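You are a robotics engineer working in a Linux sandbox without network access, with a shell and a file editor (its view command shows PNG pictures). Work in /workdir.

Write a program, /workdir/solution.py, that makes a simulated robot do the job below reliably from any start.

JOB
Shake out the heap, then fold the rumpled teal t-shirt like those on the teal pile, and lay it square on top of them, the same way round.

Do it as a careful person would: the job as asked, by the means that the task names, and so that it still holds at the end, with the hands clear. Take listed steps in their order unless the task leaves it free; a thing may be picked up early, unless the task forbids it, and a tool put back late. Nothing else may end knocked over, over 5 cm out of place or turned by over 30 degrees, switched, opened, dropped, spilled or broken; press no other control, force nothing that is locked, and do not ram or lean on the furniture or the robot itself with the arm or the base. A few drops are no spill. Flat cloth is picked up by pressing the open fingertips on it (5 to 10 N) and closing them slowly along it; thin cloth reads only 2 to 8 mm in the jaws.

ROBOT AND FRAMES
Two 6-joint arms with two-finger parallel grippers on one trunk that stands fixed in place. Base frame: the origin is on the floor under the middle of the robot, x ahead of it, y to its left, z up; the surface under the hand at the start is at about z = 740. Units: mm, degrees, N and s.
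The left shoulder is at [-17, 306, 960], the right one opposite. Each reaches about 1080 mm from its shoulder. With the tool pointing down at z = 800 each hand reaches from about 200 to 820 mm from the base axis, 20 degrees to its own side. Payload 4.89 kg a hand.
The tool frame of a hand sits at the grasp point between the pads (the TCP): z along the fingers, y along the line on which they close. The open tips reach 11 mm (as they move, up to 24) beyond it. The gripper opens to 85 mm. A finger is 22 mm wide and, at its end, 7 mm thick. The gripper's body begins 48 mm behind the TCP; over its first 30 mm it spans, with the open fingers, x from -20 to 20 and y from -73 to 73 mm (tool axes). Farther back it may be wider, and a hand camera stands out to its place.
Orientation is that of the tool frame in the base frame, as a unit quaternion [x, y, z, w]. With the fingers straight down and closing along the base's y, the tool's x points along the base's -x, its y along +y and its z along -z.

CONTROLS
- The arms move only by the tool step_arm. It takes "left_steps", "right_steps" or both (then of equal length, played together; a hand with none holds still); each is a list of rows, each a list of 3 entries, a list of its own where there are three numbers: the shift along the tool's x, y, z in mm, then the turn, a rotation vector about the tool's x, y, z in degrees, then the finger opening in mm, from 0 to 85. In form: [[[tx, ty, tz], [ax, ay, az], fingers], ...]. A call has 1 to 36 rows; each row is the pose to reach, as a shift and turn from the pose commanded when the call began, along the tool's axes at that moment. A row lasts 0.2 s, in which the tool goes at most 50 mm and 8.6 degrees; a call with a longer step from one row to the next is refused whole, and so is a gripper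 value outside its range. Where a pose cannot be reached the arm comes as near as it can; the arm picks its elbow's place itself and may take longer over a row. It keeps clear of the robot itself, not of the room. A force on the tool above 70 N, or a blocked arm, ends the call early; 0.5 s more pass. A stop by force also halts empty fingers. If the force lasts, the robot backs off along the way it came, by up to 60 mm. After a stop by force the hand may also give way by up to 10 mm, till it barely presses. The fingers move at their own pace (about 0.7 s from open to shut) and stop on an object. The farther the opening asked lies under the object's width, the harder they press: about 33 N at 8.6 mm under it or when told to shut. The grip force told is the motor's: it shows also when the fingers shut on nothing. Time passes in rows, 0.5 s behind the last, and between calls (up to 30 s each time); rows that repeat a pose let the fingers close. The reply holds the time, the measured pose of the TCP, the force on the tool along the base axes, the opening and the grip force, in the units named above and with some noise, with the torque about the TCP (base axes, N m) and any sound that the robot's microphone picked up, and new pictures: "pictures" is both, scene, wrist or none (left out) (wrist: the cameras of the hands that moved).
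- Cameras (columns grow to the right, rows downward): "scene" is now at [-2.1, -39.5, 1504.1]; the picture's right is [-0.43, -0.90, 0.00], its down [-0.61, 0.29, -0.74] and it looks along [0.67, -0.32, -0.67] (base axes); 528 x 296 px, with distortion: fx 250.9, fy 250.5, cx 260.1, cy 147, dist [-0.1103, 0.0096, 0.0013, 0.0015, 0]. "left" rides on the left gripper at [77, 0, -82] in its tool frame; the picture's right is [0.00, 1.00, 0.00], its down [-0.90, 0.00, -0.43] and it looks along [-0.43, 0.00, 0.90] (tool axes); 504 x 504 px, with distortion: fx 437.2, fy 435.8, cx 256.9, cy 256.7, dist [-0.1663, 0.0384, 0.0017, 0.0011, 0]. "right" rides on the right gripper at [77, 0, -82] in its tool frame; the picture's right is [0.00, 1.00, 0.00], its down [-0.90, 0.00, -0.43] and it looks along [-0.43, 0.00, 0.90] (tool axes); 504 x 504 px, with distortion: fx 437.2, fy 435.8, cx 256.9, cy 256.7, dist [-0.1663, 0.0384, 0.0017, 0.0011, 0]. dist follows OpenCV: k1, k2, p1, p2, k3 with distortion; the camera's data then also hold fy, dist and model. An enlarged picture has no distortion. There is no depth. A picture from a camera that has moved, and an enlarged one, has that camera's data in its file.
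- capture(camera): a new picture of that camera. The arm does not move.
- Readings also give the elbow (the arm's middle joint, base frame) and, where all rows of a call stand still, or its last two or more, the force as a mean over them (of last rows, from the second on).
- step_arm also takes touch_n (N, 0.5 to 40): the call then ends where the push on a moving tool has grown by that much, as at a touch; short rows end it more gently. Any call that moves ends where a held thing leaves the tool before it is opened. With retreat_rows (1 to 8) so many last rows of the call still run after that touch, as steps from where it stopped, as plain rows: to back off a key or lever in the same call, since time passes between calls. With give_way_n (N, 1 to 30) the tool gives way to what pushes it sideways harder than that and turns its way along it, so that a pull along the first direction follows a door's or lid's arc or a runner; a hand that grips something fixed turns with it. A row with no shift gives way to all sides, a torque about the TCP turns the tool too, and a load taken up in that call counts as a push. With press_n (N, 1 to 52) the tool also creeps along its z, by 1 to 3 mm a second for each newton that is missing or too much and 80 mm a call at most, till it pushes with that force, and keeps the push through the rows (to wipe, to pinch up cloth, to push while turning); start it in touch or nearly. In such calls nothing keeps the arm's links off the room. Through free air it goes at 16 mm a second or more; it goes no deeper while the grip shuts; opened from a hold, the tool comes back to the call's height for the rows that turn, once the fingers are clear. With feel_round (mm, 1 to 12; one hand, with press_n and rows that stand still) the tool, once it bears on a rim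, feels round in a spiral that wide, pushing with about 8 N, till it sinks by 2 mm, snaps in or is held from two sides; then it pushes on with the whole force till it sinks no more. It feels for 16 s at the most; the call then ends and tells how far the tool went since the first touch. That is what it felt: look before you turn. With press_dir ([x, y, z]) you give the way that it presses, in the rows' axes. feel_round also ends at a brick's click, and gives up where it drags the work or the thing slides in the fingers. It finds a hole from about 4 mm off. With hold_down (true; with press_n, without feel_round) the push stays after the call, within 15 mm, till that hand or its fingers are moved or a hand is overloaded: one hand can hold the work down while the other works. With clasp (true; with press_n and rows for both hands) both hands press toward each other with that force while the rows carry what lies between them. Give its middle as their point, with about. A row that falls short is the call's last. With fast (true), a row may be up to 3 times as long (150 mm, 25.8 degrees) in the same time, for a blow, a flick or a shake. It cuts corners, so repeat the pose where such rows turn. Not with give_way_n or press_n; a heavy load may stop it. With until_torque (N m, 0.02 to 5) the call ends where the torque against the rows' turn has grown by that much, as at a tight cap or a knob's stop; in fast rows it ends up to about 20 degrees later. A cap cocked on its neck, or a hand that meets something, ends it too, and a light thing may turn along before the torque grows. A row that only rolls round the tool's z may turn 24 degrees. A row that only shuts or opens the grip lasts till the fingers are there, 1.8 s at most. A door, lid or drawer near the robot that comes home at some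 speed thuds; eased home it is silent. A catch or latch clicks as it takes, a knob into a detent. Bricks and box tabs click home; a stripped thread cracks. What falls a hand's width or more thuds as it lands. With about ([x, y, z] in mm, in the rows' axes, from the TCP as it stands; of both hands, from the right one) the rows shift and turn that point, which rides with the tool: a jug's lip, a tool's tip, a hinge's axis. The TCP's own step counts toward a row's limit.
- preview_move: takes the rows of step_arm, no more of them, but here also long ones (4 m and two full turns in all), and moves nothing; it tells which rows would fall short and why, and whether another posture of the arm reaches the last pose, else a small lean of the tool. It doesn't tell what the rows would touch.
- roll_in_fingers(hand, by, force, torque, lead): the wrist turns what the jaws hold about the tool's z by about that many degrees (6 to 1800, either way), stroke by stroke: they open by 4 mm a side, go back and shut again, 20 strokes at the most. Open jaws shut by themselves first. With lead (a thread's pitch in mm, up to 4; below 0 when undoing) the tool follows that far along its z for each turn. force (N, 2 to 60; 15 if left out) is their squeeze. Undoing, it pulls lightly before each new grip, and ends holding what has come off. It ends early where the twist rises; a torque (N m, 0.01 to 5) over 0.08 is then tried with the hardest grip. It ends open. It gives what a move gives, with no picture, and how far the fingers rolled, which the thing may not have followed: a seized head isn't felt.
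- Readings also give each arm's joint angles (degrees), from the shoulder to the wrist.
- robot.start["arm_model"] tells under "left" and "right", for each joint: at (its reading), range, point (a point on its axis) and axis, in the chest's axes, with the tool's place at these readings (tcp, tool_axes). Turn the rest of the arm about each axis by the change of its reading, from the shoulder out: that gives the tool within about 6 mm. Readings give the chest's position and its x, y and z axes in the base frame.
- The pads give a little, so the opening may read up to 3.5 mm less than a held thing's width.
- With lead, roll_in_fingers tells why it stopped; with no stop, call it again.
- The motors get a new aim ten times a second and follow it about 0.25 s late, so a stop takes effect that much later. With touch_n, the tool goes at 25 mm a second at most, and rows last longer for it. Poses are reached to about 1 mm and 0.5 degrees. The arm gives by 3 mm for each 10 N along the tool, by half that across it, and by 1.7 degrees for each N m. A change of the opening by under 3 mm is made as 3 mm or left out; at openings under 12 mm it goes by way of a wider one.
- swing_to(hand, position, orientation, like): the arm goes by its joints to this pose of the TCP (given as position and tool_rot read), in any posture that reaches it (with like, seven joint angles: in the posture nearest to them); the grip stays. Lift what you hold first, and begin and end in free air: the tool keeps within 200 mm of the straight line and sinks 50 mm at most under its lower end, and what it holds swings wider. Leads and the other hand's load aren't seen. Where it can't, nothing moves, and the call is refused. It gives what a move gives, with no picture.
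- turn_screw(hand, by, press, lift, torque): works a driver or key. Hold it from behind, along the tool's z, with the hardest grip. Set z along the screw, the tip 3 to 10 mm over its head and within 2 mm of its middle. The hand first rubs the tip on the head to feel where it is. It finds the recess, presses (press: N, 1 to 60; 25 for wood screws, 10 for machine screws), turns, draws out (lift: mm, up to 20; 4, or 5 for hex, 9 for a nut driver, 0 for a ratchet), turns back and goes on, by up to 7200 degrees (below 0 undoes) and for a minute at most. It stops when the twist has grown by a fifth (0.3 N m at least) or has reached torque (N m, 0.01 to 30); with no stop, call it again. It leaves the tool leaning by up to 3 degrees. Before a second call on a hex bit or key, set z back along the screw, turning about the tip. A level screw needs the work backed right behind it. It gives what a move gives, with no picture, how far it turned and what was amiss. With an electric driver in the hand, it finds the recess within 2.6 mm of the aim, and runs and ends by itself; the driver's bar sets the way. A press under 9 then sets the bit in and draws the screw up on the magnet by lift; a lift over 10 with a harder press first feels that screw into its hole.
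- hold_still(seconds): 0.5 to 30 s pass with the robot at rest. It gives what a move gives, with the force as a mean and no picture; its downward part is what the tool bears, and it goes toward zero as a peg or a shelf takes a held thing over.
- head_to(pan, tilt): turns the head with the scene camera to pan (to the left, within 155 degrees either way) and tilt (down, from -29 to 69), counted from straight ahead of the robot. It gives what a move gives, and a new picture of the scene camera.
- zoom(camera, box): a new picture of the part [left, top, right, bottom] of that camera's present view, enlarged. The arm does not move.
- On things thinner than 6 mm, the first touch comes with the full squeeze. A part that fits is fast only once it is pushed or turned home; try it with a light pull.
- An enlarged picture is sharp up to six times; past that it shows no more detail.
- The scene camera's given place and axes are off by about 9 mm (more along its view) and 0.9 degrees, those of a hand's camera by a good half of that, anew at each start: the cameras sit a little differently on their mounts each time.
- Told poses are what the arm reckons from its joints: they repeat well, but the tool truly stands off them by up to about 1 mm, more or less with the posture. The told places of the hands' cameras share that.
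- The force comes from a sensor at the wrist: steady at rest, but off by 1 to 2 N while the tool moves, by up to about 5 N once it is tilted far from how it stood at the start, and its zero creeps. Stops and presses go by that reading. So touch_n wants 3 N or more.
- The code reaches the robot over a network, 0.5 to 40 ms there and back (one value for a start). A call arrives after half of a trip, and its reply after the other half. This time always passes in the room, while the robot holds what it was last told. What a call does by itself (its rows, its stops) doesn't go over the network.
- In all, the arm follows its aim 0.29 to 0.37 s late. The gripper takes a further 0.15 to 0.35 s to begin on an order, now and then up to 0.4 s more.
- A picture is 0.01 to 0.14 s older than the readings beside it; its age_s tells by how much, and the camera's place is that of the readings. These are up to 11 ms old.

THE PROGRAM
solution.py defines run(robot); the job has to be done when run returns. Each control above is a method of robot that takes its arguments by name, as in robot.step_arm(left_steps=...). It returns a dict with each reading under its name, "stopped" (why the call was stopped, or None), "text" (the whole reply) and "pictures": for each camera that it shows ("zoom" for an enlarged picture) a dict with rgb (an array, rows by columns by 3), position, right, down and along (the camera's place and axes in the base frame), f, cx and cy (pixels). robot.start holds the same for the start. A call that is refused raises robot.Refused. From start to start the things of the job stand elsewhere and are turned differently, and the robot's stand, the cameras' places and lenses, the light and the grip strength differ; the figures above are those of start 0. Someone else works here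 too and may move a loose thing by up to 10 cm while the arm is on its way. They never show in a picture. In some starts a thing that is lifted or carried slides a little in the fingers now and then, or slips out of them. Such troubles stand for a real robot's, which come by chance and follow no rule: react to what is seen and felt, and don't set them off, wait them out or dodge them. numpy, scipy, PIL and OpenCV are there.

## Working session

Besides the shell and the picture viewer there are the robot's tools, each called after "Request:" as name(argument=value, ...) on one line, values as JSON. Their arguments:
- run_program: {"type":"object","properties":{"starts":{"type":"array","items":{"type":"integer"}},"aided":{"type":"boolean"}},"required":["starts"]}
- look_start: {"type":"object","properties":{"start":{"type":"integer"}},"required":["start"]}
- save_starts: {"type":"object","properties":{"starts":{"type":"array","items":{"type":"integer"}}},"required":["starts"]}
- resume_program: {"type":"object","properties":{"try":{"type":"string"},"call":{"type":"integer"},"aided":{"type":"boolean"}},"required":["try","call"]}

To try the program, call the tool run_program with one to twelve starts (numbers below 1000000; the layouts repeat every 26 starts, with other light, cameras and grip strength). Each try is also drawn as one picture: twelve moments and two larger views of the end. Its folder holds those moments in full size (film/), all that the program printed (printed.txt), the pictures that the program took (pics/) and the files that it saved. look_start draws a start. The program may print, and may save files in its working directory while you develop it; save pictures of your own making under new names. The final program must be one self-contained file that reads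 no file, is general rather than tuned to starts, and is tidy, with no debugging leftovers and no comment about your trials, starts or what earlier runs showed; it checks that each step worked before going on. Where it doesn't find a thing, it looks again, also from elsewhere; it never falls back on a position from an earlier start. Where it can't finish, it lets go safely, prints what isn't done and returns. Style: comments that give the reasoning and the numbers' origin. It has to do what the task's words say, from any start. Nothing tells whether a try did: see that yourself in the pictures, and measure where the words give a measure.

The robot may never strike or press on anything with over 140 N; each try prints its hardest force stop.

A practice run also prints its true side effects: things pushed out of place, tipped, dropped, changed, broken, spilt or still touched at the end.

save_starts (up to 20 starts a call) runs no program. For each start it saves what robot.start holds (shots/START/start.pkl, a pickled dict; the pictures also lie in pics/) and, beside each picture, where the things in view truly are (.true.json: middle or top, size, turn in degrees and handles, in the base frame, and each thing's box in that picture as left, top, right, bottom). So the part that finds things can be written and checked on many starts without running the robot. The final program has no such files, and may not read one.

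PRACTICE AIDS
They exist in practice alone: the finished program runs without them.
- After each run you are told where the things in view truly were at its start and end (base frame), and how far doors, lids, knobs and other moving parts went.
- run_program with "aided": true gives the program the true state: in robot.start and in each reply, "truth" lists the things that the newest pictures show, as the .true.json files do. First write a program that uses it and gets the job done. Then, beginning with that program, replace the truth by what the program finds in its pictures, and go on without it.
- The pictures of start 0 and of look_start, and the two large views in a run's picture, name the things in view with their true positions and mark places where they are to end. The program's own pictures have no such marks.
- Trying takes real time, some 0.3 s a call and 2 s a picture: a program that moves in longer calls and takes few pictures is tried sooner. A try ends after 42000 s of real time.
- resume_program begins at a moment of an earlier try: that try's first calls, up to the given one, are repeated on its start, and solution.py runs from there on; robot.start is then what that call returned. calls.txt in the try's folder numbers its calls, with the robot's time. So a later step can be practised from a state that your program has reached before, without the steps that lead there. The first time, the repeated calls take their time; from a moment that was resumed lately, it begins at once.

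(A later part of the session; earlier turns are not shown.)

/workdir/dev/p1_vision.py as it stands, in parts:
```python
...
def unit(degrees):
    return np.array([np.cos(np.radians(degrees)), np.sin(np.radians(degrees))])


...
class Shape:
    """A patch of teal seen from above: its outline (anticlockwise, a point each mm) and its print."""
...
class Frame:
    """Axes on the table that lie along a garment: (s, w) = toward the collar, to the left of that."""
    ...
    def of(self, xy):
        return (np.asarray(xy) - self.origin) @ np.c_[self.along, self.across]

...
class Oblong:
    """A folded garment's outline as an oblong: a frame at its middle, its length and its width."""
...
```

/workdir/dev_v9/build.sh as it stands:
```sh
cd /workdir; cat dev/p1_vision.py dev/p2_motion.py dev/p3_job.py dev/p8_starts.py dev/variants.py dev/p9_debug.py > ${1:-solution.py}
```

View /workdir/view/a.png

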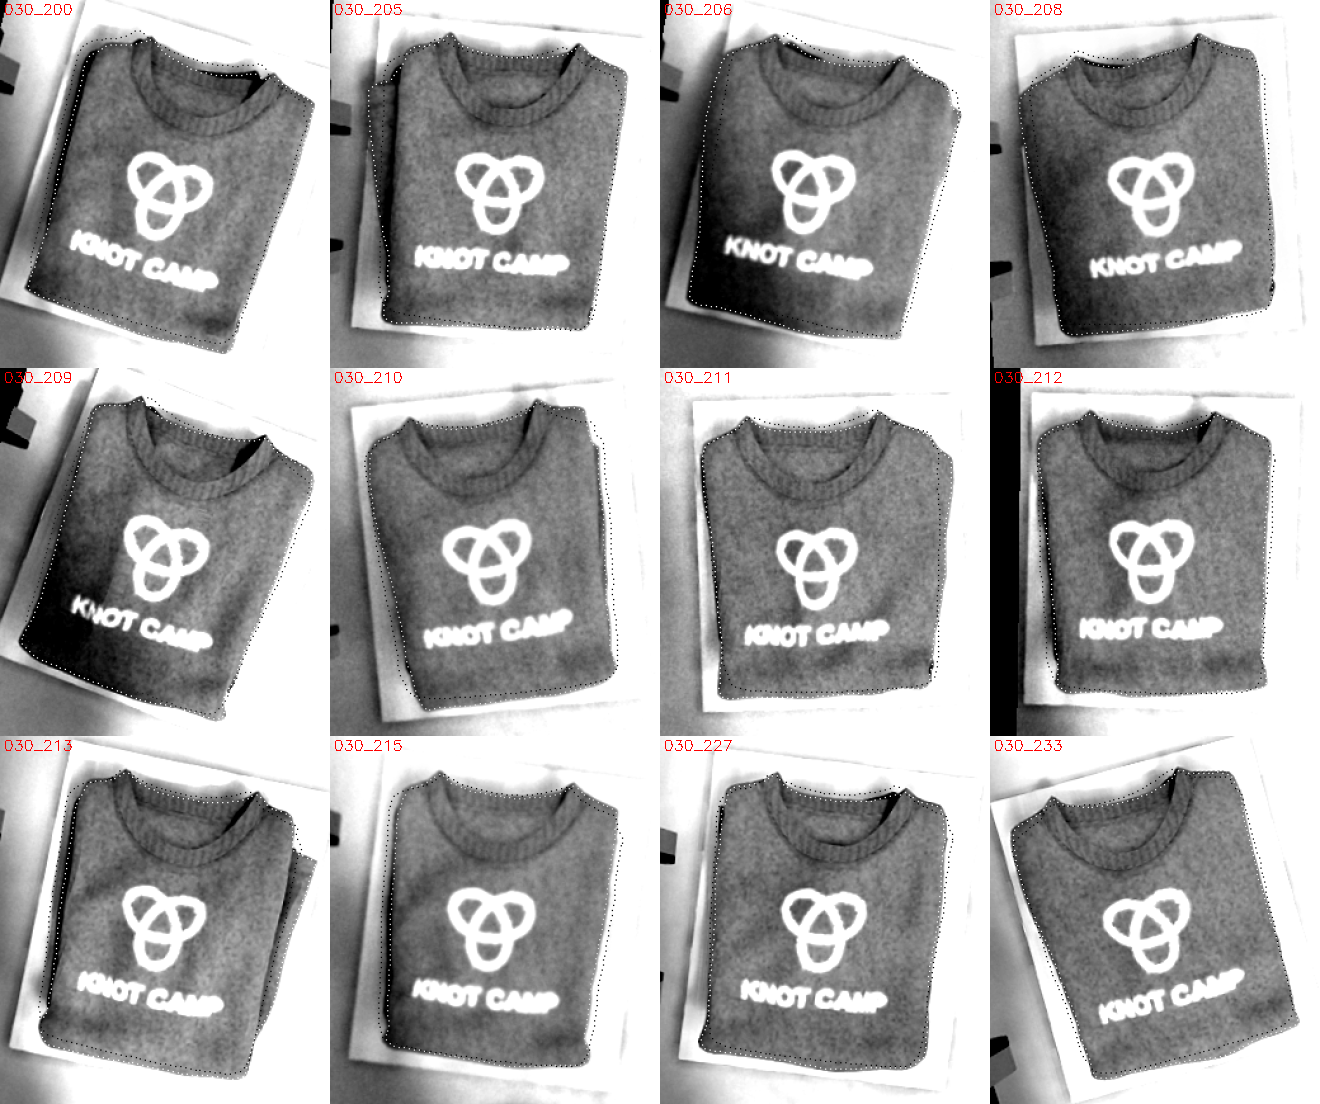

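```bash
cd /workdir; cat dev/judge.py; python3 dev/judge.py runs/030_* 2>&1 | sed 's/.*| stack//' ; grep -v '^ *$' runs/030_start215/printed.txt | grep truth | tail -2
```

```text
import sys,re,json,ast,glob,pickle,numpy as np,cv2
exec(open('/workdir/dev/p1_vision.py').read())
np.set_printoptions(precision=0,suppress=True,linewidth=200)
def load(q):
    x=pickle.load(open(q,'rb')); return Shape(*x[:3],np.zeros(len(x[0]),bool))
for d in sys.argv[1:]:
    k=int(d.rstrip('/').split('start')[1]); L=open(d+'/printed.txt').read().split('\n')
    T=json.load(open(f'/workdir/shots/{k%26}/pics/000_scene.true.json'))['things'][1]
    f=Frame(T['centre'][:2],unit(T['yaw']+90))
    tr=[ast.literal_eval(l.split('truth',1)[1].strip()) for i,l in enumerate(L) if l.startswith('    truth')]
    if not tr: continue
    t=tr[-1]; c=f.of(np.array(t['corners'])[:,:2]); 
    if np.abs(c).max()>250: print(k,'not on pile'); continue
    g=lambda a,b:c[np.argmax(a*c[:,0]+b*c[:,1])]
    FL,FR,NL,NR=g(1,1),g(1,-1),g(-1,1),g(-1,-1)
    sh=[load(q) for q in sorted(glob.glob(d+'/shape*.pkl'))]; o=sh[-1].outline; p=f.of(o)
    prof=[np.ptp(p[np.abs(p[:,0]-s)<3,1]) for s in (-90,-45,0,45,75)]
    r=cv2.minAreaRect(o.astype(np.float32))[1]
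    so=[x for x in sh if x.middle[1]>-100][-1]; ob=Oblong(so,np.array([1.,0])); q=ob.frame.of(so.outline)
    sp=[np.ptp(q[np.abs(q[:,0]-s)<3,1]) for s in (-195,-110,-10,60,120,170)]
    sn=[ob.frame.of(x['neck'][:2])[1] for x in tr if x['centre'][1]>-100][-1]
    print('%2d'%k,'FL',FL,'FR',FR,'NL',NL,'NR',NR,'w %.0f/%.0f'%(FL[1]-FR[1],NL[1]-NR[1]),'neck',f.of(t['neck'][:2]),'top %d'%t['top_z'],'| strip',np.array(sp),'neck %.0f collar %.0f print %.0f'%(sn,ob.frame.of(collar_of(so,ob.frame))[1],ob.frame.of(so.print)[:,1].mean()),'| stack',np.array(prof),np.array(sorted(r)),'%.2f'%(cv2.contourArea(o.astype(np.float32))/np.prod(r)))
 [166. 171. 177. 181. 182.] [183. 224.] 0.91
 [162. 174. 186. 199. 187.] [202. 229.] 0.84
 [170. 177. 185. 193. 191.] [194. 229.] 0.87
 [171. 178. 184. 187. 188.] [190. 223.] 0.89
 [165. 167. 173. 177. 182.] [182. 226.] 0.89
 [159. 164. 173. 179. 179.] [182. 230.] 0.89
 [167. 176. 183. 194. 189.] [196. 221.] 0.87
 [163. 166. 170. 177. 183.] [183. 222.] 0.88
 [165. 176. 182. 191. 173.] [193. 227.] 0.87
 [157. 160. 167. 170. 172.] [172. 224.] 0.90
 [174. 172. 176. 176. 176.] [178. 226.] 0.91
 [167. 171. 174. 181. 184.] [184. 229.] 0.89
    truth {'centre': [509, 89, 748], 'corners': [[704, 161, 743], [281, 182, 749], [280, 9, 747], [696, 2, 749]], 'top_z': 766.0, 'own_corners': [[280, 105, 742], [287, 69, 746], [623, 110, 745], [613, 103, 747]], 'lies_open': 0.49, 'neck': [705, 85, 742]}
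    truth {'centre': [359, -328, 801], 'corners': [[473, -256, 804], [271, -245, 805], [261, -399, 801], [455, -424, 806]], 'top_z': 824.0, 'own_corners': [[462, -327, 796], [454, -372, 800], [394, -305, 801], [387, -310, 803]], 'lies_open': 0.24, 'neck': [470, -336, 796]}
```

```bash
cd /workdir; cat > dev/hemhalf.py <<'E'
import sys,re,json,ast,glob,pickle,numpy as np,cv2
exec(open('/workdir/dev/p1_vision.py').read())
np.set_printoptions(precision=0,suppress=True,linewidth=220)
def load(q):
    x=pickle.load(open(q,'rb')); return Shape(*x[:3],np.zeros(len(x[0]),bool))
R=[]
for d in sys.argv[1:]:
    k=int(d.rstrip('/').split('start')[1]); L=open(d+'/printed.txt').read().split('\n')
    T=json.load(open(f'/workdir/shots/{k%26}/pics/000_scene.true.json'))['things'][1]
    f=Frame(T['centre'][:2],unit(T['yaw']+90))
    tr=[ast.literal_eval(l.split('truth',1)[1].strip()) for i,l in enumerate(L) if l.startswith('    truth')]
    if not tr or tr[-1]['centre'][1]>-100: continue
    sh=[load(q) for q in sorted(glob.glob(d+'/shape*.pkl'))]
    i=max(j for j,x in enumerate(sh) if x.middle[1]>-100)
    if len(sh)!=len(tr): continue
    so=sh[i]; ob=Oblong(so,np.array([1.,0])); q=ob.frame.of(so.outline)
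    e=lambda q,ss,sd: np.array([(sd*q[np.abs(q[:,0]-s)<3,1]).max() for s in ss])
    h0=ob.frame.of(np.array(tr[i]['own_corners'])[:2,:2])[:,1]
    h1=f.of(np.array(tr[i+1]['own_corners'])[:2,:2]); p=f.of(sh[i+1].outline)
    h0=np.sort(h0)[::-1]; hw=np.sort(h1[:,1])[::-1]
    ss=(-90,-45,0,45,70)
    l,r=e(p,ss,1),e(p,ss,-1)
    print(k,'yaw %4.0f'%(T['yaw']+90),'strip L',e(q,(-195,-110,-10,110,170),1),'R',e(q,(-195,-110,-10,110,170),-1),'hemc',h0,'->',hw,'open %3.0f shift %3.0f'%((hw[0]-hw[1]-h0[0]+h0[1])/2,(hw.sum()-h0.sum())/2),'| L',l,'R',r, 'out %2.0f %2.0f'%(p[:,1].max()-np.median(l),-p[:,1].min()-np.median(r)))
E
python3 dev/hemhalf.py runs/027_* runs/029_* runs/030_*
```

```text
(no output)
```

```bash
cd /workdir; for k in 205 213 215; do grep -v '^ *$' runs/030_start$k/printed.txt | sed '/solution.py/,$d' | grep -vE '^    truth|shift|piles|^\[survey|lifted|tips' | cut -c1-150; done; cat dev/xb.sh; cat dev/x1.py | head -60; cat dev/p7_states.py | head -30; cat dev/p9_resume.py
```

```text
layout 23 {'cap': 260, 'noredo': True, 'watch': False}
pile [ 423.8 -313.6] -4.5 183.4 228.0 top 777.9 print 3439
>> find_shirt t 20.4
>> shake_out t 26.4
[pinched] real 246 t 40 L z766.4 F4.6 o2.8 g20 R z767.4 F2.2 o2.0 g42
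>> shake_and_lay t 51.4
    spread False 310.8 [521.9  61. ] 14.5 L [127. 177. 152. 160. 202.   0.] R [140. 157. 262. 172. -71.   0.] hem True
>> lay_out t 61.9
[pinched] real 693 t 73 L z766.6 F5.8 o3.2 g43 R z766.3 F6.4 o6.0 g7
    spread True 433.2 [287.4 102. ] -0.5 L [145. 157. 160. 205. 217. 165.] R [147. 159. 156. 171. 182. 171.] hem True
>> fold_side t 91.4 1
[pinched] real 1078 t 102 L z766.8 F5.0 o3.6 g13 R z766.0 F7.2 o3.6 g13
    spread True 434.5 [284.8 114.1] -0.7 L [85. 84. 86. 83. 85. 88.] R [148. 158. 159. 178. 189. 175.] hem False
>> fold_side t 114.2 -1
[pinched] real 1369 t 125 L z766.6 F5.2 o4.1 g16 R z766.7 F5.9 o3.2 g42
    spread True 433.5 [281.6  88.6] 2.1 L [92. 88. 86. 86. 86. 86.] R [82. 80. 81. 83. 88. 91.] hem False
>> put_on_pile t 136.0
pile [ 426.1 -314.4] -4.1 180.6 223.1 top 777.9 print 3468
[pinched] real 1822 t 149 L z769.1 F6.5 o5.6 g30 R z768.3 F6.6 o7.1 g14
[stack 6] real 2010 t 164 L z1024.3 F0.1 o23.7 g0 R z1130.1 F0.1 o23.9 g0
    excess [-0.2 -0.7  0.1  8.2] overhang 6.8 collar [114.9  -6.8] print 3455 pleat 4.5 -7.2
inspect None
>> put_down t 164.3 True
RESULT None
[end] real 2014 t 169 L z1074.2 F0.5 o85.3 g0 R z1123.2 F0.2 o85.3 g0
layout 5 {'cap': 260, 'noredo': True, 'watch': False}
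pile [ 410.7 -356. ] -11.6 184.1 230.4 top 777.9 print 3483
>> find_shirt t 24.1
>> shake_out t 30.0
[pinched] real 97 t 38 L z766.0 F5.1 o2.9 g32 R z765.6 F5.5 o2.5 g32
>> shake_and_lay t 47.7
    spread False 313.6 [613.7  60.7] 50.2 L [143. 192.  96.  50.  56.   0.] R [270. 216. 104.  46. -19.   0.] hem True
>> lay_out t 57.7
[pinched] real 465 t 66 L z766.8 F5.9 o3.2 g32 R z765.7 F5.4 o3.6 g32
    spread True 432.7 [287.  107.8] -2.7 L [154. 158. 158. 171. 188. 162.] R [163. 160. 155. 153. 174. 177.] hem True
>> fold_side t 84.0 1
[pinched] real 838 t 95 L z766.8 F6.5 o3.2 g31 R z765.0 F5.1 o3.6 g11
    spread True 432.1 [284.8 124.1] -3.6 L [80. 79. 82. 84. 87. 89.] R [158. 159. 157. 162. 178. 180.] hem False
>> fold_side t 106.6 -1
[pinched] real 1148 t 118 L z766.4 F5.8 o3.6 g6 R z765.7 F5.9 o4.0 g13
    spread True 431.0 [280.5  87.7] -1.0 L [104. 100.  96.  89.  87.  85.] R [83. 80. 76. 76. 81. 82.] hem False
>> put_on_pile t 128.3
pile [ 413.6 -355.3] -10.5 180.8 222.9 top 777.9 print 3559
[pinched] real 1409 t 139 L z768.7 F5.1 o7.2 g19 R z767.7 F4.7 o6.8 g25
[stack 6] real 1750 t 154 L z1022.9 F-0.1 o23.9 g0 R z1129.7 F0.1 o23.6 g0
    excess [  2.   10.   -3.7 -11. ] overhang 3.8 collar [111.   -1.5] print 3367 pleat 1.6 -0.7
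inspect None
>> put_down t 154.2 True
RESULT None
[end] real 1753 t 159 L z1073.2 F-0.6 o85.1 g0 R z1123.0 F0.4 o85.1 g0
layout 7 {'cap': 260, 'noredo': True, 'watch': False}
pile [ 367.9 -327.6] -6.1 180.3 226.4 top 779.7 print 3875
>> find_shirt t 20.6
>> shake_out t 26.7
[pinched] real 109 t 34 L z766.0 F5.8 o2.8 g19 R z766.7 F5.5 o2.3 g20
>> shake_and_lay t 44.9
    spread False 324.2 [606. 127.] -46.6 L [164. 239. 116.  56. -15.   0.] R [139. 185.  94.  42.  67.   0.] hem True
>> lay_out t 55.0
[pinched] real 555 t 66 L z766.4 F4.5 o3.7 g6 R z766.2 F6.0 o3.7 g20
    spread True 430.8 [289.5 102.1] -2.2 L [151. 156. 156. 178. 180. 155.] R [150. 157. 155. 160. 182. 178.] hem True
>> fold_side t 82.5 1
[pinched] real 863 t 90 L z766.6 F5.8 o3.7 g20 R z766.3 F6.9 o3.7 g20
    spread True 434.1 [287.4 122.8] -3.7 L [74. 73. 76. 78. 81. 85.] R [159. 159. 156. 162. 185. 188.] hem False
>> fold_side t 102.4 -1
[pinched] real 1172 t 113 L z766.2 F6.4 o3.7 g6 R z766.5 F7.7 o3.9 g19
    spread True 432.8 [283.2 105.4] -2.5 L [76. 77. 76. 72. 72. 74.] R [95. 90. 86. 83. 85. 86.] hem False
>> put_on_pile t 125.5
pile [ 369.8 -327.3] -5.7 178.3 220.4 top 779.7 print 4175
[pinched] real 1478 t 137 L z768.4 F6.3 o7.6 g14 R z768.5 F5.4 o7.1 g17
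[stack 6] real 1833 t 153 L z1023.6 F-0.3 o24.4 g0 R z1131.7 F0.7 o23.9 g0
    excess [  0.   -9.   -1.7 -10.1] overhang 5.4 collar [112.2   1.9] print 3609 pleat 1.1 2.0
inspect None
>> put_down t 152.9 True
RESULT None
[end] real 1837 t 158 L z1073.9 F0.2 o85.1 g0 R z1123.5 F0.0 o85.1 g0
cd /workdir; sh dev/build.sh; cat dev/p7_states.py dev/p9_resume.py dev/$1 >> solution.py; python3 -c "import ast;ast.parse(open('solution.py').read())"
def run(robot):
    job, shape = resumed(robot)
    inner = Job.follow
    def follow(job, stages, **k):
        for st in stages:
            a = dict(job.arms.pose)
            for part in ((1,) if k.get('stride') == 40 else (0.5, 1)):
                job.arms.move({h: a[h].toward(st[h], part) for h in HANDS}, look=True, **k); state(job, 'stage'); truth(job); debug_scene(job, [500, job.lane, 800], 110)
    Job.follow = follow
    job.fold_side(Spread(shape), -1)
    for _ in range(40): print(' ' * 100)
# runs/027_start182 [ 396.34715505 -273.74630083] 181.5700194606166 781.4533897193392 100.0
# runs/027_start184 [ 409.18739603 -311.19364008] 182.07062812529892 777.5503984911562 100.0
# runs/027_start185 [ 422.80410601 -344.64966818] 182.97492776787522 777.7390723450592 100.0
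# runs/027_start186 [ 393.53378279 -333.90680281] 184.1664561247868 778.169305033337 100.0
# runs/023_start160 [ 392.79362732 -333.66237228] 184.01242824581894 780.0415535020862 100.0
# runs/022_start136 [ 414.80336131 -274.63989583] 185.652005894098 780.7093391114366 119.28205444294169
STATES = {'runs/027_start182': {'mount': {'left': [-0.453991721356422, -3.5328783762860296, -2.323062194531803, 0.27448564130487363, -0.2513842266074111, 0.005707127078958033], 'right': [4.119175060596227, 1.4550922643579274, -1.2138210783910381, -0.5321138702845275, 0.02055198824928724, 0.25595192374822195]}, 'clear_rows': {'left': 344, 'right': 319}, 'pile_top': 781.4533897193392, 'lane': 100.0, 'outline': [[306.0, -365.8], [307.0, -366.0], [308.0, -366.0], [309.0, -366.0], [310.0, -366.0], [311.0, -366.0], [312.0, -366.0], [313.0, -366.0], [314.0, -366.0], [315.0, -366.0], [316.0, -366.0], [317.0, -366.0], [318.0, -366.0], [319.0, -366.0], [320.0, -366.0], [321.0, -366.0], [322.0, -366.0], [323.0, -366.0], [324.0, -366.0], [325.0, -366.0], [326.0, -366.0], [327.0, -366.0], [328.0, -366.0], [329.0, -366.0], [330.0, -366.0], [331.0, -366.0], [332.0, -366.0], [333.0, -366.0], [334.0, -366.0], [335.0, -366.0], [336.0, -366.0], [337.0, -366.0], [338.0, -366.0], [339.0, -365.8], [339.9, -365.6], [340.9, -365.4], [341.9, -365.2], [342.9, -365.0], [343.9, -365.0], [344.9, -365.0], [345.9, -365.0], [346.9, -365.0], [347.9, -365.0], [348.9, -364.8], [349.8, -364.6], [350.8, -364.4], [351.8, -364.2], [352.8, -364.0], [353.8, -364.0], [354.8, -364.0], [355.8, -364.0], [356.8, -364.0], [357.8, -364.0], [358.8, -364.0], [359.8, -364.0], [360.8, -364.0], [361.8, -364.0], [362.8, -364.2], [363.7, -364.3], [364.7, -364.5], [365.7, -364.7], [366.7, -364.9], [367.7, -365.0], [368.7, -365.0], [369.7, -365.0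], [370.7, -365.0], [371.7, -365.0], [372.7, -365.0], [373.7, -365.0], [374.7, -365.0], [375.7, -365.0], [376.7, -365.0], [377.7, -365.0], [378.7, -364.9], [379.7, -364.7], [380.6, -364.5], [381.6, -364.3], [382.6, -364.1], [383.6, -364.0], [384.6, -364.0], [385.6, -364.0], [386.6, -364.0], [387.6, -364.0], [388.6, -364.0], [389.6, -364.0], [390.6, -364.0], [391.6, -364.0], [392.6, -364.0], [393.6, -364.0], [394.6, -364.0], [395.6, -364.0], [396.6, -364.0], [397.6, -364.0], [398.6, -364.0], [399.6, -364.0], [400.6, -364.0], [401.6, -364.0], [402.6, -364.1], [403.6, -364.3], [404.5, -364.5], [405.5, -364.7], [406.5, -364.9], [407.5, -365.0], [408.5, -365.0], [409.5, -365.0], [410.5, -365.0], [411.5, -365.0], [412.5, -365.0], [413.5, -365.0], [414.5, -365.0], [415.5, -365.0], [416.5, -365.0], [417.5, -365.0], [418.5, -365.0], [419.5, -365.0], [420.5, -365.0], [421.5, -365.0], [422.5, -365.0], [423.5, -365.0], [424.5, -365.0], [425.5, -365.0], [426.5, -365.0], [427.5, -364.9], [428.5, -364.7], [429.4, -364.5], [430.4, -364.3], [431.4, -364.1], [432.4, -364.0], [433.4, -364.0], [434.4, -364.0], [435.4, -364.0], [436.4, -364.0], [437.4, -364.0], [438.4, -364.0], [439.4, -363.9], [440.4, -363.7], [441.3, -363.5], [442.3, -363.3], [443.3, -363.1], [444.3, -363.0], [445.3, -363.0], [446.3, -363.0], [447.3, -363.0], [448.3, -363.0], [449.3, -363.0], [450.3, -363.0], [451.3, -363.0], [452.3, -363.0], [453.3, -363.0], [454.3, -363.0], [455.3, -363.0], [456.3, -363.0], [457.3, -363.0], [458.3, -363.0], [459.3, -363.0], [460.3, -363.0], [461.3, -363.0], [462.3, -363.0], [463.3, -363.0], [464.3, -363.0], [465.3, -363.0], [466.3, -363.0], [467.3, -363.0], [468.3, -363.0], [469.3, -363.0], [470.3, -363.0], [471.3, -363.0], [472.3, -363.0], [473.3, -363.0], [474.3, -363.0], [475.3, -363.0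], [476.3, -363.0], [477.3, -363.0], [478.3, -363.0], [479.3, -363.0], [480.3, -362.9], [481.3, -362.7], [482.2, -362.5], [483.0, -362.0], [483.7, -361.2], [484.2, -360.3], [484.6, -359.4], [485.1, -358.5], [485.6, -357.7], [486.3, -356.9], [487.0, -356.2], [487.8, -355.7], [488.7, -355.3], [489.7, -354.9], [490.6, -354.7], [491.6, -354.5], [492.6, -354.3], [493.6, -354.1], [494.6, -354.0], [495.5, -353.9], [496.5, -353.6], [497.3, -353.0], [498.0, -352.3], [498.4, -351.4], [498.7, -350.4], [498.9, -349.5], [499.0, -348.5], [499.0, -347.5], [499.1, -346.5], [499.3, -345.5], [499.5, -344.5], [499.7, -343.5], [500.0, -342.6], [500.3, -341.6], [500.5, -340.7], [500.7, -339.7], [501.1, -338.8], [501.4, -337.8], [501.6, -336.8], [501.9, -335.9], [502.2, -334.9], [502.4, -334.0], [502.6, -333.0], [502.8, -332.0], [503.2, -331.1], [503.4, -330.1], [503.6, -329.1], [503.9, -328.2], [504.3, -327.3], [504.5, -326.3], [504.7, -325.3], [505.1, -324.4], [505.3, -323.4], [505.6, -322.5], [506.1, -321.6], [506.6, -320.7], [507.2, -319.9], [507.9, -319.2], [508.6, -318.4], [509.3, -317.7], [510.0, -317.0], [510.7, -316.3], [511.3, -315.6], [512.0, -314.8], [512.6, -314.0], [513.2, -313.2], [513.8, -312.4], [514.2, -311.5], [514.5, -310.5], [514.6, -309.6], [514.4, -308.6], [514.1, -307.7], [513.7, -306.8], [513.1, -305.9], [512.6, -305.0], [512.1, -304.2], [511.6, -303.3], [511.1, -302.5], [510.6, -301.6], [510.1, -300.7], [509.7, -299.8], [509.4, -298.9], [509.0, -297.9], [508.6, -297.0], [508.2, -296.1], [507.9, -295.2], [507.4, -294.3], [507.0, -293.4], [506.6, -292.5], [506.2, -291.5], [505.8, -290.6], [505.5, -289.7], [505.1, -288.7], [504.7, -287.8], [504.4, -286.9], [504.2, -285.9], [503.8, -285.0], [503.6, -284.0], [503.4, -283.0], [503.0, -282.1], [502.7, -281.2], [502.4, -280.2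], [502.1, -279.2], [501.7, -278.3], [501.5, -277.4], [501.3, -276.4], [501.0, -275.4], [500.7, -274.5], [500.5, -273.5], [500.3, -272.5], [500.1, -271.5], [500.0, -270.5], [499.9, -269.5], [499.7, -268.6], [499.5, -267.6], [499.3, -266.6], [499.1, -265.6], [499.0, -264.6], [499.0, -263.6], [499.0, -262.6], [499.0, -261.6], [499.0, -260.6], [499.0, -259.6], [499.0, -258.6], [499.0, -257.6], [499.0, -256.6], [499.0, -255.6], [499.0, -254.6], [499.0, -253.6], [499.0, -252.6], [499.0, -251.6], [499.0, -250.6], [499.0, -249.6], [499.0, -248.6], [499.0, -247.6], [499.0, -246.6], [499.0, -245.6], [499.0, -244.6], [499.0, -243.6], [499.0, -242.6], [499.0, -241.6], [499.0, -240.6], [499.0, -239.6], [499.0, -238.6], [499.1, -237.6], [499.3, -236.7], [499.5, -235.7], [499.7, -234.7], [499.9, -233.7], [500.0, -232.7], [500.0, -231.7], [500.0, -230.7], [500.1, -229.7], [500.2, -228.8], [500.4, -227.8], [500.6, -226.8], [500.8, -225.8], [501.0, -224.8], [501.2, -223.9], [501.4, -222.9], [501.6, -221.9], [501.8, -220.9], [502.2, -220.0], [502.4, -219.0], [502.6, -218.0], [503.0, -217.1], [503.3, -216.2], [503.7, -215.2], [504.1, -214.3], [504.4, -213.4], [504.7, -212.4], [504.9, -211.4], [504.9, -210.5], [504.6, -209.5], [504.2, -208.6], [503.6, -207.8], [503.0, -207.0], [502.3, -206.3], [501.6, -205.6], [500.9, -204.9], [500.2, -204.2], [499.5, -203.5], [498.8, -202.8], [498.1, -202.1], [497.3, -201.3], [496.6, -200.6], [495.9, -199.9], [495.3, -199.1], [494.7, -198.4], [494.1, -197.5], [493.7, -196.7], [493.3, -195.7], [492.9, -194.8], [492.5, -193.9], [492.2, -192.9], [491.8, -192.0], [491.4, -191.1], [491.1, -190.2], [490.7, -189.2], [490.3, -188.3], [489.9, -187.4], [489.5, -186.5], [489.0, -185.6], [488.6, -184.7], [488.1, -183.8], [487.7, -182.9], [487.2, -182.0], [486.7, -181.2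], [486.2, -180.3], [485.7, -179.5], [485.1, -178.6], [484.5, -177.9], [483.9, -177.1], [483.2, -176.3], [482.5, -175.6], [481.7, -175.0], [480.9, -174.5], [480.0, -174.0], [479.1, -173.6], [478.1, -173.4], [477.1, -173.2], [476.1, -173.0], [475.2, -172.8], [474.2, -172.6], [473.2, -172.4], [472.2, -172.2], [471.2, -172.0], [470.2, -172.0], [469.3, -172.1], [468.3, -172.3], [467.3, -172.5], [466.3, -172.7], [465.3, -172.9], [464.3, -173.0], [463.3, -173.0], [462.3, -173.0], [461.3, -173.0], [460.3, -173.0], [459.4, -173.1], [458.4, -173.3], [457.4, -173.5], [456.4, -173.7], [455.4, -173.9], [454.4, -174.0], [453.4, -174.0], [452.4, -174.0], [451.4, -174.1], [450.5, -174.3], [449.5, -174.5], [448.5, -174.7], [447.5, -174.9], [446.5, -175.0], [445.5, -175.0], [444.5, -175.1], [443.6, -175.3], [442.6, -175.5], [441.6, -175.7], [440.6, -175.9], [439.6, -176.0], [438.6, -176.0], [437.6, -176.0], [436.6, -176.0], [435.6, -176.1], [434.7, -176.3], [433.7, -176.5], [432.7, -176.7], [431.7, -176.9], [430.7, -177.0], [429.7, -177.0], [428.7, -177.0], [427.7, -177.0], [426.7, -177.0], [425.7, -177.1], [424.8, -177.2], [423.8, -177.4], [422.8, -177.6], [421.8, -177.8], [420.8, -178.0], [419.8, -178.0], [418.8, -178.0], [417.8, -178.0], [416.9, -178.2], [415.9, -178.4], [414.9, -178.6], [413.9, -178.8], [412.9, -179.0], [411.9, -179.0], [410.9, -179.0], [409.9, -179.0], [409.0, -179.2], [408.0, -179.4], [407.0, -179.6], [406.0, -179.8], [405.0, -180.0], [404.0, -180.0], [403.0, -180.0], [402.0, -180.0], [401.0, -180.0], [400.1, -180.2], [399.1, -180.4], [398.1, -180.6], [397.1, -180.8], [396.1, -181.0], [395.1, -181.0], [394.1, -181.0], [393.1, -181.0], [392.1, -181.0], [391.1, -181.2], [390.2, -181.4], [389.2, -181.6], [388.2, -181.8], [387.2, -182.0], [386.2, -182.0], [385.2, -182.0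], [384.2, -182.2], [383.3, -182.5], [382.4, -182.8], [381.4, -183.2], [380.5, -183.6], [379.6, -184.0], [378.6, -184.3], [377.7, -184.5], [376.7, -184.7], [375.7, -184.9], [374.8, -185.2], [373.8, -185.4], [372.8, -185.6], [371.8, -185.8], [370.9, -186.0], [369.9, -186.2], [368.9, -186.4], [367.9, -186.6], [366.9, -186.8], [366.0, -187.0], [365.0, -187.2], [364.0, -187.4], [363.0, -187.6], [362.0, -187.8], [361.0, -188.0], [360.0, -188.0], [359.1, -188.2], [358.1, -188.4], [357.1, -188.6], [356.1, -188.8], [355.1, -189.0], [354.2, -189.2], [353.2, -189.4], [352.2, -189.6], [351.2, -189.8], [350.2, -190.0], [349.2, -190.0], [348.2, -190.0], [347.2, -190.0], [346.3, -190.1], [345.3, -190.3], [344.3, -190.5], [343.3, -190.7], [342.3, -190.9], [341.3, -191.0], < truncated 60850 characters >8758802954, -3.0547720826494764, -0.12748069828164407, 0.04162230710779991, 0.42141652282617575], 'right': [6.968689412984144, -0.0406934690418111, -12.532167630363869, -0.7236443795582442, -0.5315539046046137, 0.030329269582331016]}, 'clear_rows': {'left': 320, 'right': 315}, 'pile_top': 780.7093391114366, 'lane': 119.28205444294169, 'outline': [[350.0, -394.8], [351.0, -394.8], [352.0, -394.6], [353.0, -394.4], [353.9, -394.0], [354.8, -393.7], [355.7, -393.3], [356.7, -392.9], [357.6, -392.6], [358.5, -392.2], [359.5, -391.8], [360.4, -391.4], [361.3, -391.1], [362.2, -390.7], [363.2, -390.3], [364.1, -390.0], [365.0, -389.6], [366.0, -389.4], [366.9, -389.0], [367.9, -388.7], [368.8, -388.4], [369.8, -388.1], [370.7, -387.6], [371.5, -387.1], [372.4, -386.6], [373.2, -386.0], [374.0, -385.4], [374.8, -384.9], [375.8, -384.5], [376.7, -384.1], [377.6, -383.8], [378.6, -383.5], [379.5, -383.2], [380.5, -382.8], [381.4, -382.5], [382.4, -382.3], [383.3, -381.9], [384.2, -381.5], [385.2,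 -381.1], [386.1, -380.8], [387.0, -380.4], [387.9, -380.0], [388.9, -379.7], [389.8, -379.3], [390.7, -378.9], [391.7, -378.5], [392.6, -378.2], [393.5, -377.8], [394.5, -377.5], [395.4, -377.2], [396.3, -376.9], [397.3, -376.5], [398.3, -376.3], [399.2, -375.9], [400.1, -375.6], [401.1, -375.4], [402.0, -375.0], [403.0, -374.6], [403.9, -374.4], [404.9, -374.2], [405.8, -373.9], [406.8, -373.6], [407.8, -373.4], [408.8, -373.2], [409.8, -373.0], [410.7, -372.9], [411.7, -372.7], [412.7, -372.5], [413.6, -372.1], [414.6, -371.8], [415.5, -371.5], [416.5, -371.3], [417.5, -371.0], [418.4, -370.7], [419.4, -370.5], [420.3, -370.1], [421.2, -369.7], [422.2, -369.3], [423.1, -369.0], [424.0, -368.6], [425.0, -368.4], [425.9, -368.0], [426.9, -367.7], [427.8, -367.4], [428.8, -367.1], [429.7, -366.7], [430.7, -366.5], [431.6, -366.3], [432.6, -366.0], [433.5, -365.7], [434.5, -365.5], [435.5, -365.2], [436.4, -364.8], [437.4, -364.5], [438.3, -364.3], [439.2, -363.9], [440.2, -363.6], [441.2, -363.4], [442.1, -363.1], [443.1, -362.8], [444.0, -362.6], [445.0, -362.4], [446.0, -362.2], [446.9, -361.8], [447.9, -361.6], [448.9, -361.4], [449.9, -361.2], [450.8, -360.9], [451.8, -360.6], [452.8, -360.4], [453.7, -360.3], [454.7, -359.9], [455.6, -359.7], [456.6, -359.5], [457.6, -359.3], [458.6, -359.0], [459.5, -358.7], [460.5, -358.5], [461.4, -358.2], [462.4, -357.8], [463.3, -357.5], [464.3, -357.3], [465.2, -356.9], [466.2, -356.6], [467.1, -356.3], [468.1, -356.0], [469.0, -355.6], [470.0, -355.4], [470.9, -355.0], [471.8, -354.7], [472.8, -354.3], [473.7, -353.9], [474.6, -353.6], [475.5, -353.2], [476.5, -352.8], [477.4, -352.4], [478.3, -352.1], [479.3, -351.7], [480.2, -351.3], [481.1, -351.0], [482.0, -350.6], [483.0, -350.2], [483.9, -349.8], [484.8, -349.5], [485.7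, -349.1], [486.7, -348.7], [487.6, -348.5], [488.6, -348.2], [489.5, -347.8], [490.5, -347.5], [491.4, -347.2], [492.4, -346.9], [493.3, -346.5], [494.3, -346.3], [495.2, -345.9], [496.1, -345.6], [497.1, -345.4], [498.1, -345.2], [499.0, -344.8], [500.0, -344.6], [501.0, -344.4], [501.9, -344.0], [502.8, -343.7], [503.8, -343.4], [504.7, -343.1], [505.7, -342.7], [506.6, -342.4], [507.5, -342.0], [508.5, -341.6], [509.4, -341.3], [510.4, -341.1], [511.3, -340.7], [512.3, -340.5], [513.3, -340.3], [514.3, -340.1], [515.2, -340.0], [516.2, -339.8], [517.2, -339.6], [518.2, -339.4], [519.1, -339.1], [520.1, -338.8], [521.1, -338.6], [522.0, -338.2], [522.8, -337.6], [523.4, -336.8], [523.8, -335.9], [524.0, -334.9], [524.0, -333.9], [524.2, -332.9], [524.4, -332.0], [524.8, -331.0], [525.3, -330.2], [525.9, -329.4], [526.6, -328.6], [527.3, -328.0], [528.2, -327.5], [529.0, -327.0], [530.0, -326.6], [530.9, -326.4], [531.9, -326.0], [532.7, -325.6], [533.6, -325.0], [534.2, -324.2], [534.7, -323.3], [534.9, -322.4], [535.0, -321.4], [535.0, -320.4], [535.0, -319.4], [535.0, -318.4], [535.0, -317.4], [534.9, -316.4], [534.7, -315.4], [534.5, -314.4], [534.3, -313.5], [534.1, -312.5], [534.0, -311.5], [534.0, -310.5], [534.0, -309.5], [534.0, -308.5], [534.0, -307.5], [534.0, -306.5], [534.0, -305.5], [534.0, -304.5], [534.0, -303.5], [534.0, -302.5], [534.0, -301.5], [534.0, -300.5], [534.0, -299.5], [534.0, -298.5], [534.0, -297.5], [534.0, -296.5], [534.0, -295.5], [534.0, -294.5], [534.0, -293.5], [534.0, -292.5], [534.1, -291.5], [534.3, -290.5], [534.6, -289.6], [534.9, -288.6], [535.4, -287.7], [535.9, -286.9], [536.2, -285.9], [536.8, -285.1], [537.1, -284.2], [537.5, -283.2], [537.9, -282.3], [538.3, -281.4], [538.5, -280.4], [538.7, -279.4], [538.9, -278.5], [539.0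, -277.5], [538.9, -276.5], [538.6, -275.5], [538.2, -274.6], [537.6, -273.8], [537.0, -273.0], [536.3, -272.3], [535.6, -271.6], [534.9, -270.9], [534.2, -270.2], [533.5, -269.5], [532.8, -268.8], [532.1, -268.1], [531.3, -267.3], [530.6, -266.6], [529.9, -265.9], [529.3, -265.1], [528.7, -264.4], [528.1, -263.6], [527.4, -262.8], [526.8, -262.0], [526.2, -261.2], [525.5, -260.5], [524.8, -259.8], [524.2, -259.0], [523.6, -258.2], [523.0, -257.4], [522.4, -256.6], [521.9, -255.8], [521.3, -254.9], [520.7, -254.1], [520.2, -253.3], [519.7, -252.4], [519.1, -251.6], [518.5, -250.8], [518.0, -250.0], [517.5, -249.1], [516.9, -248.3], [516.3, -247.5], [515.8, -246.6], [515.3, -245.8], [514.7, -244.9], [514.2, -244.1], [513.9, -243.1], [513.4, -242.3], [512.9, -241.4], [512.5, -240.5], [512.0, -239.6], [511.7, -238.7], [511.3, -237.7], [510.9, -236.8], [510.5, -235.9], [510.2, -234.9], [509.8, -234.0], [509.4, -233.1], [509.1, -232.2], [508.7, -231.2], [508.5, -230.3], [508.1, -229.3], [507.8, -228.4], [507.5, -227.4], [507.2, -226.5], [506.8, -225.6], [506.5, -224.6], [506.3, -223.6], [506.1, -222.7], [505.7, -221.7], [505.5, -220.7], [505.3, -219.8], [504.9, -218.8], [504.6, -217.9], [504.4, -216.9], [504.2, -215.9], [504.0, -215.0], [503.8, -214.0], [503.6, -213.0], [503.4, -212.0], [503.2, -211.0], [503.0, -210.1], [503.0, -209.1], [502.8, -208.1], [502.6, -207.1], [502.4, -206.1], [502.2, -205.1], [502.0, -204.2], [502.0, -203.2], [501.8, -202.2], [501.6, -201.2], [501.4, -200.2], [501.2, -199.2], [501.1, -198.3], [501.0, -197.3], [501.0, -196.3], [501.0, -195.3], [501.0, -194.3], [501.0, -193.3], [501.0, -192.3], [501.0, -191.3], [501.0, -190.3], [501.0, -189.3], [501.0, -188.3], [501.0, -187.3], [501.1, -186.3], [501.3, -185.3], [501.5, -184.3], [501.6, -183.3], [501.6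, -182.3], [501.3, -181.4], [500.7, -180.6], [500.0, -179.9], [499.1, -179.4], [498.2, -179.1], [497.2, -178.7], [496.3, -178.3], [495.4, -178.0], [494.5, -177.5], [493.6, -177.0], [492.7, -176.6], [491.8, -176.1], [490.9, -175.8], [490.1, -175.2], [489.2, -174.7], [488.4, -174.1], [487.6, -173.5], [486.9, -172.8], [486.2, -172.1], [485.6, -171.3], [485.0, -170.5], [484.4, -169.7], [483.8, -168.9], [483.1, -168.2], [482.4, -167.4], [481.8, -166.7], [481.1, -165.9], [480.5, -165.1], [479.9, -164.4], [479.3, -163.6], [478.6, -162.8], [478.0, -162.0], [477.3, -161.3], [476.6, -160.6], [475.9, -159.9], [475.2, -159.2], [474.4, -158.5], [473.6, -157.9], [472.9, -157.3], [472.1, -156.7], [471.2, -156.1], [470.4, -155.6], [469.5, -155.1], [468.6, -154.7], [467.7, -154.3], [466.7, -154.1], [465.7, -154.0], [464.7, -154.0], [463.7, -154.0], [462.7, -154.0], [461.7, -154.0], [460.7, -154.0], [459.7, -154.1], [458.7, -154.3], [457.8, -154.4], [456.8, -154.7], [455.9, -155.1], [454.9, -155.4], [454.0, -155.6], [453.0, -156.0], [452.1, -156.4], [451.1, -156.6], [450.2, -156.9], [449.3, -157.3], [448.3, -157.7], [447.4, -158.0], [446.5, -158.5], [445.6, -158.9], [444.7, -159.4], [443.9, -159.9], [442.9, -160.2], [442.1, -160.8], [441.2, -161.1], [440.2, -161.5], [439.3, -161.9], [438.4, -162.3], [437.4, -162.6], [436.5, -163.0], [435.6, -163.4], [434.7, -163.9], [433.8, -164.3], [433.0, -164.8], [432.0, -165.2], [431.2, -165.7], [430.3, -166.1], [429.4, -166.6], [428.5, -167.0], [427.6, -167.4], [426.7, -167.9], [425.8, -168.3], [424.9, -168.7], [423.9, -169.0], [423.0, -169.4], [422.0, -169.6], [421.1, -170.0], [420.2, -170.3], [419.2, -170.7], [418.3, -171.1], [417.4, -171.5], [416.5, -172.0], [415.6, -172.4], [414.8, -172.9], [413.8, -173.3], [412.9, -173.6], [412.0, -174.0], [411.0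, -174.4], [410.1, -174.8], [409.2, -175.1], [408.3, -175.6], [407.4, -176.0], [406.5, -176.4], [405.5, -176.8], [404.6, -177.2], [403.7, -177.5], [402.8, -177.9], [401.8, -178.3], [401.0, -178.8], [400.1, -179.2], [399.2, -179.7], [398.3, -180.1], [397.4, -180.5], [396.4, -180.8], [395.5, -181.2], [394.6, -181.6], [393.6, -181.9], [392.7, -182.4], [391.9, -182.9], [390.9, -183.2], [390.0, -183.6], [389.1, -184.0], [388.2, -184.3], [387.2, -184.7], [386.3, -185.1], [385.4, -185.5], [384.5, -186.0], [383.6, -186.4], [382.7, -186.7], [381.7, -187.1], [380.8, -187.5], [379.9, -187.8], [379.0, -188.2], [378.0, -188.6], [377.1, -189.0], [376.2, -189.3], [375.2, -189.7], [374.3, -190.1], [373.4, -190.5], [372.5, -191.0], [371.6, -191.4], [370.8, -191.9], [369.8, -192.3], [369.0, -192.8], [368.1, -193.2], [367.2, -193.7], [366.3, -194.1], [365.4, -194.6], [364.5, -195.0], [363.6, -195.4], [362.8, -195.9], [361.9, -196.5], [361.0, -197.0], [360.2, -197.5], [359.3, -198.0], [358.5, -198.5], [357.6, -199.0], [356.7, -199.4], [355.8, -199.9], [354.9, -200.2], [354.0, -200.6], [353.0, -201.0], [352.2, -201.5], [351.2, -201.9], [350.3, -202.3], [349.4, -202.7], [348.5, -203.2], [347.6, -203.6], [346.7, -203.9], [345.8, -204.3], [344.9, -204.8], [344.0, -205.2], [343.1, -205.7], [342.2, -206.1], [341.3, -206.6], [340.4, -207.0], [339.5, -207.5], [338.7, -207.9], [337.7, -208.3], [336.8, -208.7], [335.9, -209.0], [334.9, -209.4], [334.0, -209.8], [333.1, -210.2], [332.2, -210.7], [331.3, -211.1], [330.4, -211.5], [329.5, -212.0], [328.6, -212.4], [327.8, -212.9], [326.9, -213.3], [326.0, -213.8], [325.1, -214.2], [324.1, -214.5], [323.2, -214.9], [322.3, -215.3], [321.4, -215.7], [320.4, -216.0], [319.5, -216.5], [318.7, -216.9], [317.7, -217.3], [316.8, -217.7], [315.9, -218.1], [314.9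, -218.4], [314.0, -218.6], [313.0, -219.0], [312.1, -219.4], [311.2, -219.7], [310.2, -220.1], [309.4, -220.6], [308.5, -221.0], [307.6, -221.5], [306.7, -222.0], [305.9, -222.5], [305.0, -223.0], [304.1, -223.5], [303.4, -224.1], [302.6, -224.7], [301.8, -225.3], [300.9, -225.9], [300.1, -226.5], [299.3, -227.0], [298.4, -227.5], [297.6, -228.1], [296.7, -228.6], [295.9, -229.1], [295.0, -229.6], [294.2, -230.2], [293.4, -230.8], [292.7, -231.5], [292.0, -232.3], [291.5, -233.1], [291.0, -234.0], [290.6, -234.9], [290.4, -235.9], [290.2, -236.9], [289.9, -237.8], [289.6, -238.8], [289.5, -239.7], [289.3, -240.7], [289.1, -241.7], [289.0, -242.7], [289.0, -243.7], [289.1, -244.7], [289.3, -245.7], [289.5, -246.6], [289.7, -247.6], [289.9, -248.6], [290.0, -249.6], [290.0, -250.6], [290.0, -251.6], [290.1, -252.6], [290.3, -253.6], [290.5, -254.5], [290.7, -255.5], [291.0, -256.5], [291.3, -257.4], [291.5, -258.4], [291.7, -259.4], [291.9, -260.4], [292.1, -261.4], [292.3, -262.3], [292.5, -263.3], [292.7, -264.3], [292.9, -265.3], [293.2, -266.2], [293.4, -267.2], [293.6, -268.2], [293.9, -269.1], [294.2, -270.1], [294.4, -271.0], [294.6, -272.0], [294.8, -273.0], [295.2, -273.9], [295.4, -274.9], [295.6, -275.9], [295.9, -276.8], [296.3, -277.8], [296.5, -278.7], [296.7, -279.7], [297.1, -280.6], [297.3, -281.6], [297.5, -282.6], [297.7, -283.6], [298.0, -284.5], [298.3, -285.5], [298.5, -286.5], [298.8, -287.4], [299.1, -288.3], [299.5, -289.3], [299.7, -290.3], [299.9, -291.2], [300.2, -292.2], [300.4, -293.2], [300.6, -294.1], [301.0, -295.1], [301.4, -296.0], [301.6, -297.0], [301.8, -297.9], [302.1, -298.9], [302.4, -299.8], [302.6, -300.8], [302.9, -301.8], [303.3, -302.7], [303.5, -303.7], [303.8, -304.6], [304.2, -305.5], [304.5, -306.5], [304.8, -307.4], [305.1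, -308.4], [305.5, -309.3], [305.7, -310.3], [306.1, -311.2], [306.4, -312.1], [306.6, -313.1], [307.0, -314.0], [307.4, -315.0], [307.6, -316.0], [308.0, -316.9], [308.3, -317.8], [308.6, -318.8], [308.9, -319.7], [309.3, -320.7], [309.5, -321.6], [309.8, -322.6], [310.2, -323.5], [310.6, -324.4], [310.9, -325.3], [311.3, -326.3], [311.7, -327.2], [312.1, -328.1], [312.4, -329.1], [312.8, -330.0], [313.2, -330.9], [313.5, -331.8], [313.9, -332.8], [314.3, -333.7], [314.7, -334.6], [315.0, -335.6], [315.4, -336.5], [315.8, -337.4], [316.1, -338.3], [316.5, -339.3], [317.0, -340.1], [317.7, -340.9], [318.4, -341.6], [319.1, -342.3], [319.8, -343.0], [320.4, -343.8], [321.0, -344.6], [321.5, -345.5], [321.9, -346.4], [322.4, -347.3], [322.9, -348.1], [323.2, -349.1], [323.6, -350.0], [324.0, -350.9], [324.3, -351.9], [324.7, -352.8], [325.1, -353.7], [325.5, -354.6], [325.8, -355.6], [326.2, -356.5], [326.6, -357.4], [326.9, -358.4], [327.4, -359.3], [327.9, -360.1], [328.2, -361.1], [328.6, -362.0], [329.0, -362.9], [329.3, -363.8], [329.7, -364.8], [330.1, -365.7], [330.5, -366.6], [330.8, -367.6], [331.2, -368.5], [331.6, -369.4], [331.9, -370.3], [332.4, -371.3], [332.8, -372.1], [333.2, -373.0], [333.7, -373.9], [334.1, -374.8], [334.6, -375.7], [335.0, -376.6], [335.5, -377.5], [335.9, -378.4], [336.4, -379.3], [336.9, -380.1], [337.2, -381.1], [337.8, -381.9], [338.1, -382.8], [338.6, -383.7], [339.0, -384.6], [339.4, -385.5], [339.7, -386.5], [340.0, -387.5], [340.4, -388.4], [340.8, -389.3], [341.3, -390.1], [341.9, -390.9], [342.7, -391.6], [343.5, -392.2], [344.3, -392.8], [345.2, -393.3], [346.1, -393.6], [347.0, -394.0], [347.9, -394.4], [348.9, -394.6]], 'along': [0.9329867815244717, 0.3599106354369202], 'times': [2.3, 3.8, 5.1, 5.1, 7.0, 10.2, 11.7, 15.0, 17.1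, 19.1, 22.3, 23.3, 23.4, 25.9, 29.2, 30.5, 36.8, 39.7, 44.5, 51.0, 53.1, 57.0, 58.6, 61.2, 64.9, 67.0, 73.3, 81.2, 84.4, 86.8, 90.2, 93.7, 95.0, 101.3, 104.4, 107.5, 110.2, 113.4, 116.9, 118.2, 124.4, 126.3, 129.1, 132.0, 135.2, 137.9, 139.3, 145.6, 152.3, 154.6, 155.6, 161.9, 165.4, 167.7, 173.4, 175.2, 177.7, 180.6, 181.8, 188.1, 191.4, 194.8, 197.0, 202.0, 204.0, 206.5, 211.1, 212.4, 218.7, 220.9, 225.7, 228.3, 231.3, 235.3, 237.2, 239.8, 244.3, 246.4, 252.7], 'first': [-0.1663, 0.0384, 0.0017, 0.0011, 0]}}


WHICH = {107.0: '027_start184', 109.2: '027_start185', 105.4: '027_start186', 107.6: '023_start160', 113.4: '022_start136'}
def resumed(robot):
    job = Job(robot)
    name = 'runs/' + WHICH[min(WHICH, key=lambda t: abs(t - robot.start['t']))]; st = STATES[name]; print('resumed', name, robot.start['t'])
    job.mount = {h: np.array(m) for h, m in st['mount'].items()}; job.clear_rows = st['clear_rows']; job.pile_top, job.lane = st['pile_top'], st['lane']
    o = np.array(st['outline']); job.pile = Oblong(Shape(o, o[:5], True, np.zeros(len(o), bool)), np.array(st['along']))
    job.shaken = job.laid_out = True; job.tried = ['shake_out', 'lay_out']
    for h in HANDS: job.arms.pose[h] = job.arms.measured(h, -90 * SIDE[h], CORNER_JAW)
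    return job, shapes([job.hand_camera(h) for h in HANDS], around([510, job.lane], 340), TABLE + 6, job.pile_block(8))[0]
```

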